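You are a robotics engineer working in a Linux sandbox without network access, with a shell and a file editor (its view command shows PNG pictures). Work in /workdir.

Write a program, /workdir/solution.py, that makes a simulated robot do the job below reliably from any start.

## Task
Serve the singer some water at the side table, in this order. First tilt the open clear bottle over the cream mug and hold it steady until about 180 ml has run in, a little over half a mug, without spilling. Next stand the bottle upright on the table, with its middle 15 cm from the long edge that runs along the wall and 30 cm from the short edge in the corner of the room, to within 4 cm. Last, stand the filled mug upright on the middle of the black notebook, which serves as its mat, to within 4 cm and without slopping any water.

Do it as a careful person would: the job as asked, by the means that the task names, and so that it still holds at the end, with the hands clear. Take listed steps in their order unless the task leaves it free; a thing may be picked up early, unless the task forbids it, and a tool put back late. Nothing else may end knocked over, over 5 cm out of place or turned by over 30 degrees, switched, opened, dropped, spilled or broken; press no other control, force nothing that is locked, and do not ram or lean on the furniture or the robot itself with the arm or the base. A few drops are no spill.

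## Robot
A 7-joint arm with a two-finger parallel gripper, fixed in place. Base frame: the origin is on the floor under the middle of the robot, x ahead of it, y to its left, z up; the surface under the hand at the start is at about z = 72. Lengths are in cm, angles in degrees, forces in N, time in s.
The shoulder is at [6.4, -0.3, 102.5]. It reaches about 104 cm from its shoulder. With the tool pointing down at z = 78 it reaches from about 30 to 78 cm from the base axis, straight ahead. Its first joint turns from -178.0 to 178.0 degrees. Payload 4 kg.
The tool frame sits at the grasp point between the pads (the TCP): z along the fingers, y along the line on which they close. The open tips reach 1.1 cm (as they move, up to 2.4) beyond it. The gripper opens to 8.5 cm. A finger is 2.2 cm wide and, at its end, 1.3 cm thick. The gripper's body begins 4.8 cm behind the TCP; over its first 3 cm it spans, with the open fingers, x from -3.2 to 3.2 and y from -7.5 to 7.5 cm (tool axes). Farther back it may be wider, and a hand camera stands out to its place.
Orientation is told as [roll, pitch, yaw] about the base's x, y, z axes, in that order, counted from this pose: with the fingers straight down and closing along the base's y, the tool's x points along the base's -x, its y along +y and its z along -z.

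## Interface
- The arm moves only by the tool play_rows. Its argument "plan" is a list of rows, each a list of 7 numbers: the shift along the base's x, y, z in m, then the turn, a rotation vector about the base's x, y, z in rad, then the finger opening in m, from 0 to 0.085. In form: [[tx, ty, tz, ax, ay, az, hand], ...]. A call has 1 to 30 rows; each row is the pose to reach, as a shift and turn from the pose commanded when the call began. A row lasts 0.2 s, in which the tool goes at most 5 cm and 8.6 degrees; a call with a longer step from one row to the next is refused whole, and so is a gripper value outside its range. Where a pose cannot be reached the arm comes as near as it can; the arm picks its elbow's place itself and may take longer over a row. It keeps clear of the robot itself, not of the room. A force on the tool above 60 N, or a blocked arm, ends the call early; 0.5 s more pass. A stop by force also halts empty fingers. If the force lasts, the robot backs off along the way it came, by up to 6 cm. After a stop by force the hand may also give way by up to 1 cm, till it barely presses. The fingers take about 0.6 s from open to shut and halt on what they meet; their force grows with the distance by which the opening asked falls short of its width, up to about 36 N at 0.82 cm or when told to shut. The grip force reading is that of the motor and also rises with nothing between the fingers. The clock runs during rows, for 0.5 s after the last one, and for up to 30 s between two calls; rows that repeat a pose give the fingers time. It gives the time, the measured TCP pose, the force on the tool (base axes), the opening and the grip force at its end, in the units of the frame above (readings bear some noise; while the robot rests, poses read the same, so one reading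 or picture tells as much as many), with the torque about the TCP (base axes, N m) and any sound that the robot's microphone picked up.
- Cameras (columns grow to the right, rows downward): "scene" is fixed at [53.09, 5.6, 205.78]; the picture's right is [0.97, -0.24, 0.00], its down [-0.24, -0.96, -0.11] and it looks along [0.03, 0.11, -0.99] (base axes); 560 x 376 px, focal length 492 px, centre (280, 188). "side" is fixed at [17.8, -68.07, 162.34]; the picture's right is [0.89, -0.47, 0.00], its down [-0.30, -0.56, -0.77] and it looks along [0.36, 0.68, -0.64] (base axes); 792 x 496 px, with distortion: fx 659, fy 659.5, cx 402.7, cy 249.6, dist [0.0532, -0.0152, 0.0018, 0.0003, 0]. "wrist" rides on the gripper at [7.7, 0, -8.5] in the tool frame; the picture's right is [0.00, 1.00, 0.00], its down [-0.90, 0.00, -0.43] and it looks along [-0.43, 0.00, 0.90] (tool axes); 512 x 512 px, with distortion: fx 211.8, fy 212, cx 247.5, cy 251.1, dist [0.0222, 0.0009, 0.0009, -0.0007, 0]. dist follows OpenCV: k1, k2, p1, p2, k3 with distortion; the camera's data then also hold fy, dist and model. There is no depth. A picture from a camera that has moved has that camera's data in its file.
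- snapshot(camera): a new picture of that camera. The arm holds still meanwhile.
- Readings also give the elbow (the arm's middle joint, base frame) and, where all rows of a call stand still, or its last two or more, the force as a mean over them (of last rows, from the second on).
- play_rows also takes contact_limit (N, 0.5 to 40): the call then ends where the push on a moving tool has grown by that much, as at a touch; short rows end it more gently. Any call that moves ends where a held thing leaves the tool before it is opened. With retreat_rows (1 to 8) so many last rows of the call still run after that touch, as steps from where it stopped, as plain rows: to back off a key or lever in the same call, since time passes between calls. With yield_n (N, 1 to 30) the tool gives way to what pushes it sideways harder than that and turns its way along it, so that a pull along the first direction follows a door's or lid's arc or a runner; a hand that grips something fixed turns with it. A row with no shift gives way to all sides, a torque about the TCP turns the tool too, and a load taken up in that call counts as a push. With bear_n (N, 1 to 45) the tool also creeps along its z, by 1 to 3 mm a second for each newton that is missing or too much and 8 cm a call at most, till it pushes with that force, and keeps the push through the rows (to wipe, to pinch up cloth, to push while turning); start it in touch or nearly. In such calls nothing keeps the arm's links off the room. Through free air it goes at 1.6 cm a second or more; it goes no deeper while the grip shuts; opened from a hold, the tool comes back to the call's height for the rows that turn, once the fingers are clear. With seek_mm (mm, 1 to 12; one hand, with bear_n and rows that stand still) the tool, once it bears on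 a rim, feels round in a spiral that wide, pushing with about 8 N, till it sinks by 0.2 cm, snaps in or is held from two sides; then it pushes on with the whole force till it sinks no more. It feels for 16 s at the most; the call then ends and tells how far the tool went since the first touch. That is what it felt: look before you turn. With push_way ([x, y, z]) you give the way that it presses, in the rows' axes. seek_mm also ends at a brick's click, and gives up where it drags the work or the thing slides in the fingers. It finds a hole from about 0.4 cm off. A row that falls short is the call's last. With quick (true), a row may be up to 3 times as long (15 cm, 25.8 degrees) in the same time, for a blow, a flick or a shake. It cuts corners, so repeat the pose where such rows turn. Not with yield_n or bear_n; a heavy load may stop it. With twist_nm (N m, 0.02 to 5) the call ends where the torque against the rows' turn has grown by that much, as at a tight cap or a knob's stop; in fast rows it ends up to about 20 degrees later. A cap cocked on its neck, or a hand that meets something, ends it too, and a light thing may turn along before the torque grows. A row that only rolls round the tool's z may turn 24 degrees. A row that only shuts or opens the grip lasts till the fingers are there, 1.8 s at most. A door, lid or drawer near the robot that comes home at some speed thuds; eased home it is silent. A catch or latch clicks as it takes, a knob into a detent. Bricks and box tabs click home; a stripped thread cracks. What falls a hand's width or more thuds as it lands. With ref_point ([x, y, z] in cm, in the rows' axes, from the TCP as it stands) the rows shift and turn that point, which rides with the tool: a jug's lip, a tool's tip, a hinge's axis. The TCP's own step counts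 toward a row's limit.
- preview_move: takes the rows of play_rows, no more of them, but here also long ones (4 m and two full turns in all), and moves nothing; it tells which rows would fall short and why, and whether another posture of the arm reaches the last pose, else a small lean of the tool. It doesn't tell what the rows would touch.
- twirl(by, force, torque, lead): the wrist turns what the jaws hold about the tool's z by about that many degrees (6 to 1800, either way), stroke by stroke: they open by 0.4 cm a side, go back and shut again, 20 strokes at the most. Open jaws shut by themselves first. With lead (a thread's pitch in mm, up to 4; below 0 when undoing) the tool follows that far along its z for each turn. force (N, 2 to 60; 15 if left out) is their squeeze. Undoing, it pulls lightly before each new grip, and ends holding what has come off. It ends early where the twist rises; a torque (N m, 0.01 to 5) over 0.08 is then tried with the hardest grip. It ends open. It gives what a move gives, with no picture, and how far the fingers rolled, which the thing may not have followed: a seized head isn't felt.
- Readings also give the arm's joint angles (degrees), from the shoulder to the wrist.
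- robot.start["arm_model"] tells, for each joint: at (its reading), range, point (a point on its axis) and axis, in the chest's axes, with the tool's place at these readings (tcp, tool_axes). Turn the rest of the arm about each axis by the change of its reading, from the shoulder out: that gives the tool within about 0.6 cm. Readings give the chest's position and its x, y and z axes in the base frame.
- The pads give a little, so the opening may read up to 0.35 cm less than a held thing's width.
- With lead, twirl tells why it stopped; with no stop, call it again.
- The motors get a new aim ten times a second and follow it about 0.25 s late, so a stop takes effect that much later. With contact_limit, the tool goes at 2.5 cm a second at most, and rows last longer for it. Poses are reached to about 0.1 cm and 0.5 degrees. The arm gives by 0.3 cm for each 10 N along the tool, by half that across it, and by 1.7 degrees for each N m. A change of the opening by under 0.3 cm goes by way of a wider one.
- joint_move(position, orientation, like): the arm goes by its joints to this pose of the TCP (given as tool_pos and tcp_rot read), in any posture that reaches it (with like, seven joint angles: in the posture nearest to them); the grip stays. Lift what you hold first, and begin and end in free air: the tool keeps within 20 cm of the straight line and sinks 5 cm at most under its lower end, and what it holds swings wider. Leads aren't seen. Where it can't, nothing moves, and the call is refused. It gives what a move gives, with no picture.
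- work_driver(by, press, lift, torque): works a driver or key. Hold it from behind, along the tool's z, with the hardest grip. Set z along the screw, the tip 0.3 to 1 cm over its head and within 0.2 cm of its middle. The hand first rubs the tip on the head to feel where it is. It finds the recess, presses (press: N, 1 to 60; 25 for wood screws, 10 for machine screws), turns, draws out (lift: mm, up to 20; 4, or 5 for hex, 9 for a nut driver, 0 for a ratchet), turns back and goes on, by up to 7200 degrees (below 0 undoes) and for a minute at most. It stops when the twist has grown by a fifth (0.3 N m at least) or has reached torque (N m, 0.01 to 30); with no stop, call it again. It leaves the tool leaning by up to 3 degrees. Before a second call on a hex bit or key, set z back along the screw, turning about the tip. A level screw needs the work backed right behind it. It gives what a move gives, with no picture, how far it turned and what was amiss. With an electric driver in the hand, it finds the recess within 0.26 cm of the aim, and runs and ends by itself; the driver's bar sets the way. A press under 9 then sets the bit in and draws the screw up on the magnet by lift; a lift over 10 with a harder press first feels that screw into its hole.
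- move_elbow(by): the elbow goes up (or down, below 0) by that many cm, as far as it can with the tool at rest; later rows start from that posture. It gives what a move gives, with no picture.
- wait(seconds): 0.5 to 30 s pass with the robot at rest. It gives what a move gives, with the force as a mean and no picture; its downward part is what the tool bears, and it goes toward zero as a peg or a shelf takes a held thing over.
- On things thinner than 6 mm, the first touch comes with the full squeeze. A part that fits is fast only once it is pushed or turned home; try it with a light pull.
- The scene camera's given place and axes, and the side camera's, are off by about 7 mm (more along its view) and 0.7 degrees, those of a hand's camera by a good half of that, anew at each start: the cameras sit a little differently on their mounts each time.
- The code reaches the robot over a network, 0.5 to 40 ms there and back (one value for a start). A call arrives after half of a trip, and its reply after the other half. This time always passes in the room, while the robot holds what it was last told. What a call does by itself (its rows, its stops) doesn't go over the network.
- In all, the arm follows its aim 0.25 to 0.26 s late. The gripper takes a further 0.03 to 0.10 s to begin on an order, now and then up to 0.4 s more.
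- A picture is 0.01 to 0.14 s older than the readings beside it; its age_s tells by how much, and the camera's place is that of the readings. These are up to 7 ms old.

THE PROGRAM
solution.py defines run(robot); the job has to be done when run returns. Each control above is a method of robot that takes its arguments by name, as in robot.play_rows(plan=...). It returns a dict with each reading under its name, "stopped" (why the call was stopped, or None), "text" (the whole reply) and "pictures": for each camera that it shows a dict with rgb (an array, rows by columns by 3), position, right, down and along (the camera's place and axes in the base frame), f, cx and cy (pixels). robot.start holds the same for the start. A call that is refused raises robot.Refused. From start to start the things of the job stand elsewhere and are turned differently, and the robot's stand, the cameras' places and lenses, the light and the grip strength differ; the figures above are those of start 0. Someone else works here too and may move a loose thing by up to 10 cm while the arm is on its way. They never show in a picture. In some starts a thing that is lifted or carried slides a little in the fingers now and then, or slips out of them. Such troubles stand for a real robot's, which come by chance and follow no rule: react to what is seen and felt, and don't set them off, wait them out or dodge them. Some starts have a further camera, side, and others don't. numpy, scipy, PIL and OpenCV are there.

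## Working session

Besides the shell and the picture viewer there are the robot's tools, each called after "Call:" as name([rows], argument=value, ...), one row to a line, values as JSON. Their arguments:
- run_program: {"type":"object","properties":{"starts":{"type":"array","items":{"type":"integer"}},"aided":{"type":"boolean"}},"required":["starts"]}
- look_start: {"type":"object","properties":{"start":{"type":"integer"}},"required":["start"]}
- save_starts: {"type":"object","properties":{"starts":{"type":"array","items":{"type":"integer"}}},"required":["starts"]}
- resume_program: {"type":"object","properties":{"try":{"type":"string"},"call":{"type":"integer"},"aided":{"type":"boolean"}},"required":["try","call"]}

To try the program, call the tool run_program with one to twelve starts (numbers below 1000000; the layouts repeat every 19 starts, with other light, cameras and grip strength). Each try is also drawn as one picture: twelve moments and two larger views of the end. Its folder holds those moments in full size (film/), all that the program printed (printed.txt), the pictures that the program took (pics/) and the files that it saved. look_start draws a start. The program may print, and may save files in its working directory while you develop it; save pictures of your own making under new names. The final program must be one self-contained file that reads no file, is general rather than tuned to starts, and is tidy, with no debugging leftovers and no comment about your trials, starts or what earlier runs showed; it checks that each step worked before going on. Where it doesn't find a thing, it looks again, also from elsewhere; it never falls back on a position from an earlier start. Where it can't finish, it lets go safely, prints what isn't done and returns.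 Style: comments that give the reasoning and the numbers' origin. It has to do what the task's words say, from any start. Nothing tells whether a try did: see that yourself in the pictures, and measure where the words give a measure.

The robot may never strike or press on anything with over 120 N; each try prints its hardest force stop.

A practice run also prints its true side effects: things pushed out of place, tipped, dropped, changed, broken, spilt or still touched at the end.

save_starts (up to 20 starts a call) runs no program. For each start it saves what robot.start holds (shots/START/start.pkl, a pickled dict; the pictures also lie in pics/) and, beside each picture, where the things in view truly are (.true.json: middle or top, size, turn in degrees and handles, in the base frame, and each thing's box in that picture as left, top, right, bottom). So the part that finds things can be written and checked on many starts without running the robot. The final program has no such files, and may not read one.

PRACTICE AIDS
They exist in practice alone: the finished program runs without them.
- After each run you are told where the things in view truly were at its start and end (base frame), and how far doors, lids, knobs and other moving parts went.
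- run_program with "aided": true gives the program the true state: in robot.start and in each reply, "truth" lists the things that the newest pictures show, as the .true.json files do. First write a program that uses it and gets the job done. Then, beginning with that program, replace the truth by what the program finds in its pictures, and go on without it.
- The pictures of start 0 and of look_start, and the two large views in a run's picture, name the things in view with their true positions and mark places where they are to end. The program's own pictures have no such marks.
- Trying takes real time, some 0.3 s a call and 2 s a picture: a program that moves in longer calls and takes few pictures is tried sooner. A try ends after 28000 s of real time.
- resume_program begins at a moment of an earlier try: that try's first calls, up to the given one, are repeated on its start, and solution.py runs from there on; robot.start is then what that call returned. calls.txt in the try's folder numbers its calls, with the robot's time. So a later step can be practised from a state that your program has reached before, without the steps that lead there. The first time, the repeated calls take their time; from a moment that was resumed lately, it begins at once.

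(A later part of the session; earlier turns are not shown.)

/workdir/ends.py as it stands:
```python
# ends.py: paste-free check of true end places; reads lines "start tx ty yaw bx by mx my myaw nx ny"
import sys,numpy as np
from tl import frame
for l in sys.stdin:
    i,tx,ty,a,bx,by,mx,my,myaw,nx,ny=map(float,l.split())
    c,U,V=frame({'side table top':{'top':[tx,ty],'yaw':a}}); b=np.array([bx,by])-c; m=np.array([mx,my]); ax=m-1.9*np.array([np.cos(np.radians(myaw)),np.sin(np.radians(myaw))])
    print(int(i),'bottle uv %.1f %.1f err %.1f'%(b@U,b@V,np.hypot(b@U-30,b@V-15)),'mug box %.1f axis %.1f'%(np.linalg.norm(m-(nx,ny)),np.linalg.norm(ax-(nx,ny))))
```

```bash
cd /workdir && md5sum solution.py final_v9.py && python3 ends.py <<'E'
38010 51.0 -22.5 90 62.4 6.6 40.2 -38.5 -125 41.5 -37.2
57001 51.0 -27.5 90 63.3 -0.1 53.6 -64.0 -37 52.1 -62.8
76002 59.0 20.2 135 46.1 48.9 70.7 -5.6 30 69.7 -5.9
114004 37.8 41.4 135 27.3 69.4 82.9 12.1 -20 80.8 13.3
133005 51.0 -27.5 90 62.9 0.0 48.3 -58.8 -99 48.8 -57.4
152007 66.1 20.2 135 54.6 48.8 70.1 -2.7 -114 71.2 -1.1
209009 62.6 16.6 135 51.4 44.8 67.6 -10.1 -88 67.6 -8.1
266010 51.0 -22.5 90 62.9 6.2 40.2 -38.3 -125 41.5 -37.2
304012 51.0 -22.5 90 63.3 5.0 54.1 -64.7 -43 53.1 -63.8
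361013 59.0 20.2 135 46.7 48.4 67.7 -4.3 77 67.2 -6.0
437015 62.6 23.7 135 51.9 51.4 81.2 -14.2 -57 80.3 -12.6
513018 59.0 27.2 135 48.2 56.3 85.4 -8.2 67 84.5 -10.1
E
```

```text
d854db48608ace4338e154731b89a9e9  solution.py
d854db48608ace4338e154731b89a9e9  final_v9.py
38010 bottle uv 28.3 15.3 err 1.7 mug box 1.8 axis 0.3
57001 bottle uv 30.0 14.4 err 0.6 mug box 1.9 axis 0.1
76002 bottle uv 28.0 15.5 err 2.1 mug box 1.0 axis 0.9
114004 bottle uv 30.2 14.3 err 0.7 mug box 2.4 axis 0.6
133005 bottle uv 29.9 14.8 err 0.2 mug box 1.5 axis 0.5
152007 bottle uv 29.0 14.6 err 1.0 mug box 1.9 axis 0.4
209009 bottle uv 29.5 14.7 err 0.6 mug box 2.0 axis 0.1
266010 bottle uv 28.7 14.8 err 1.3 mug box 1.7 axis 0.5
304012 bottle uv 29.9 14.4 err 0.6 mug box 1.3 axis 0.6
361013 bottle uv 28.8 15.5 err 1.3 mug box 1.8 axis 0.2
437015 bottle uv 30.2 14.7 err 0.4 mug box 1.8 axis 0.1
513018 bottle uv 29.2 13.8 err 1.5 mug box 2.1 axis 0.2
```

```bash
cd /workdir && OMP_NUM_THREADS=1 timeout 500 python3 tholds.py runs/020_start* 2>&1 | tail -80
```

```text
114004 bottle@029 n37 fwd<=0.05 down 0.0 sc>=0.75 | mug@161 n37 fwd<=0.27 down 0.2 sc>=0.70
133005 bottle@028 n25 fwd<=0.14 down 0.0 sc>=0.78 | mug@135 n19 fwd<=0.03 down 0.1 sc>=0.79
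152007 bottle@025 n30 fwd<=0.02 down 0.0 sc>=0.81 | mug@143 n19 fwd<=0.40 down 0.3 sc>=0.34
209009 bottle@026 n51 fwd<=0.25 down 1.6 sc>=0.57 | bottle@200 n7 fwd<=0.02 down 0.0 sc>=0.83 | mug@239 n21 fwd<=0.25 down 0.1 sc>=0.37
266010 bottle@031 n34 fwd<=0.04 down 0.0 sc>=0.66 | mug@163 n23 fwd<=0.04 down 0.1 sc>=0.59
304012 bottle@029 n6 fwd<=0.01 down 2.9 sc>=0.65 | bottle@078 n4 fwd<=0.00 down 2.5 sc>=0.71 | bottle@114 n26 fwd<=0.51 down 0.8 sc>=0.75 | mug@218 n28 fwd<=0.08 down 0.2 sc>=0.73
361013 bottle@026 n34 fwd<=0.63 down 0.4 sc>=0.80 | mug@165 n21 fwd<=0.26 down 0.0 sc>=0.36
38010 bottle@031 n35 fwd<=0.02 down 1.0 sc>=0.69 | mug@163 n23 fwd<=0.04 down 0.1 sc>=0.58
437015 bottle@026 n29 fwd<=0.03 down 0.0 sc>=0.83 | mug@141 n15 fwd<=0.02 down 0.0 sc>=0.72
513018 bottle@028 n26 fwd<=0.15 down 0.0 sc>=0.78 | mug@136 n25 fwd<=0.08 down 0.4 sc>=0.56
57001 bottle@027 n27 fwd<=0.05 down 0.0 sc>=0.82 | mug@137 n15 fwd<=0.03 down -0.0 sc>=0.64
76002 bottle@027 n29 fwd<=0.04 down 0.0 sc>=0.72 | mug@146 n21 fwd<=0.08 down 0.7 sc>=0.47
```

```bash
cd /workdir && OMP_NUM_THREADS=1 timeout 500 python3 twater.py runs/020_start* 2>&1 | tail -40; for d in runs/020_start*; do echo "== $d"; cat $d/printed.txt; done; ls runs/020_start304012
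```

```text
114004 pitch 55 [3.35 5.88 5.38 0.83] 181 ml
133005 pitch 72 [3.34 5.96 5.7  0.77] 177 ml
152007 pitch 90 [3.47 5.34 5.32 0.84] 171 ml
209009 pitch 90 [3.44 5.5  5.42 0.9 ] 185 ml
266010 pitch 72 [3.41 5.68 5.54 0.84] 176 ml
304012 pitch 72 [3.34 5.91 5.62 0.85] 187 ml
361013 pitch 90 [3.46 5.71 5.68 0.83] 183 ml
38010 pitch 72 [3.49 5.6  5.58 0.84] 183 ml
437015 pitch 72 [3.44 5.67 5.54 0.8 ] 190 ml
513018 pitch 72 [3.43 6.03 5.96 0.79] 190 ml
57001 pitch 72 [3.4  5.56 5.4  0.92] 187 ml
76002 pitch 72 [3.39 5.69 5.5  0.84] 174 ml
== runs/020_start114004
Done: 181 ml poured, the bottle 0.3 cm and the mug 0.4 cm from their places
== runs/020_start133005
Done: 177 ml poured, the bottle 0.2 cm and the mug 0.4 cm from their places
== runs/020_start152007
Done: 171 ml poured, the bottle 0.5 cm and the mug 0.1 cm from their places
== runs/020_start209009
While trying to stand the bottle on its spot: the bottle has slid in the fingers
Done: 185 ml poured, the bottle 0.6 cm and the mug 0.5 cm from their places
== runs/020_start266010
Done: 176 ml poured, the bottle 1.6 cm and the mug 0.3 cm from their places
== runs/020_start304012
While trying to pour 180 ml into the mug: the bottle has met something, or slid onto the table
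While trying to pour 180 ml into the mug: the bottle has slid in the fingers
Done: 187 ml poured, the bottle 0.1 cm and the mug 0.4 cm from their places
== runs/020_start361013
Done: 183 ml poured, the bottle 1.7 cm and the mug 0.3 cm from their places
== runs/020_start38010
Done: 183 ml poured, the bottle 1.9 cm and the mug 0.1 cm from their places
== runs/020_start437015
Done: 190 ml poured, the bottle 0.2 cm and the mug 0.3 cm from their places
== runs/020_start513018
Done: 190 ml poured, the bottle 0.6 cm and the mug 0.2 cm from their places
== runs/020_start57001
Done: 187 ml poured, the bottle 0.2 cm and the mug 0.3 cm from their places
== runs/020_start76002
Done: 174 ml poured, the bottle 2.1 cm and the mug 0.6 cm from their places
calls.txt
film
film.png
pics
printed.txt
solution.py
```

View /workdir/runs/020_start304012/film.png

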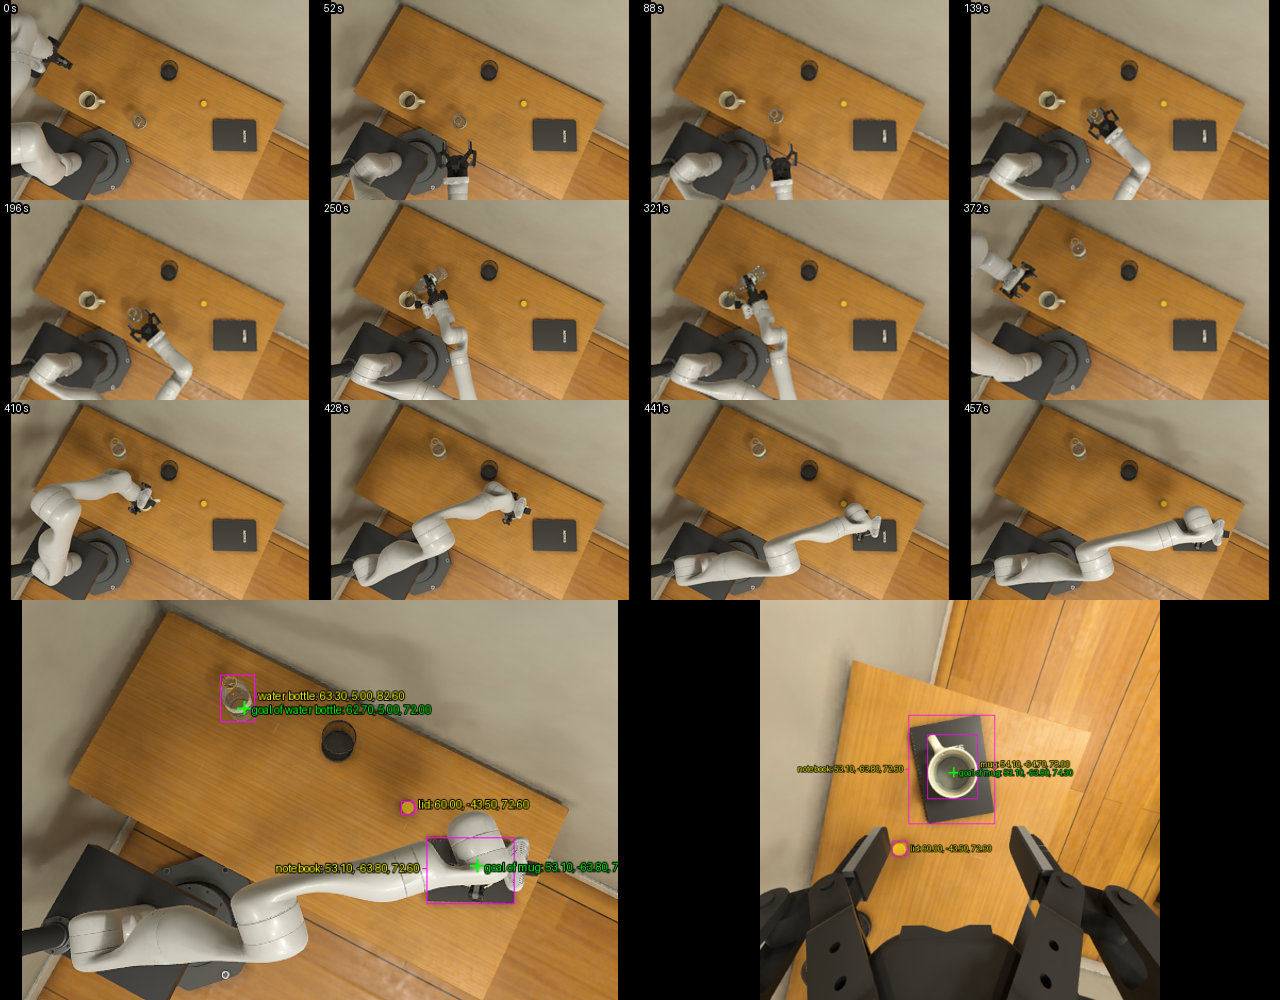

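```bash
cd /workdir && md5sum solution.py runs/020_start*/solution.py | awk '{print $1}' | sort | uniq -c; wc -l solution.py; python3 -m py_compile solution.py && echo compiles; grep -nE "open\(|np\.(load|save)|imwrite|imread|pickle|truth|DEBUG|TODO|start [0-9]|trial|earlier run" solution.py; echo "--- prints"; grep -n "print(" solution.py; sed -n 1,40p solution.py
```

```text
     13 d854db48608ace4338e154731b89a9e9
1671 solution.py
compiles
783:    def open(self):
1521:        hand.open()
1617:            hand.open()
--- prints
1635:                print(f"While finding room to let go: {trouble}")
1661:            print(f"While trying to {text}: {trouble}")
1665:                print(f"While letting go: {more}")
1668:        print("Not done: " + "; ".join(text for text, _ in job.steps_left()))
1670:        print(f"Done: {job.poured:.0f} ml poured, the bottle {job.miss('bottle'):.1f} cm "
"""Pour 180 ml from the bottle into the mug, stand the bottle on its spot, and
stand the mug on the notebook.

The table and the things on it are found by fitting their known shapes to the pictures,
and are looked at again before every move near them.  Grasps and ways are chosen by
simulating the arm among the walls and the things.  The water is metered by the weight
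that the bottle loses.  After a setback the hand stands down what it holds, the table is
surveyed anew, and the work goes on with the first step that isn't done.

Lengths are in cm and forces in N.  Angles are in radians unless a name or a
comment says degrees.  Poses are 4x4 matrices in the base frame.
"""
from collections import Counter, namedtuple
from copy import copy
from itertools import combinations, product

import cv2
import numpy as np
from scipy.spatial.transform import Rotation

# --------------------------------------------------------------------- the task
POUR_ML = 180.0
SPOT = (30.0, 15.0)       # from the short edge in the corner, from the edge at the wall

# ---------------------------------------- sizes of things, measured in pictures
TABLE_Z, TABLE_LENGTH, TABLE_DEPTH = 72.0, 115.5, 52.3
WALL_GAP = (3.0, 0.5)     # free beyond the short edge and the long edge
BOTTLE_R, BOTTLE_H, LIP_R = 3.2, 21.3, 1.3
MUG_R, MUG_H = 3.9, 9.5
POT_R, POT_H = 4.0, 9.8
CAP_R, CAP_H = 1.6, 1.3
BOOK_SIZE, BOOK_H = (15.5, 21.0), 1.3
RADII = {"book": 7.0, "pot": POT_R, "cap": CAP_R, "mug": MUG_R, "bottle": BOTTLE_R}
OPEN = 8.5                # the gripper's widest opening
# Things are carried this high.  That clears the notebook, and what slips in the fingers
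# comes to stand on the table before it can leave them.
CLEAR = 2.8


class Trouble(Exception):
```

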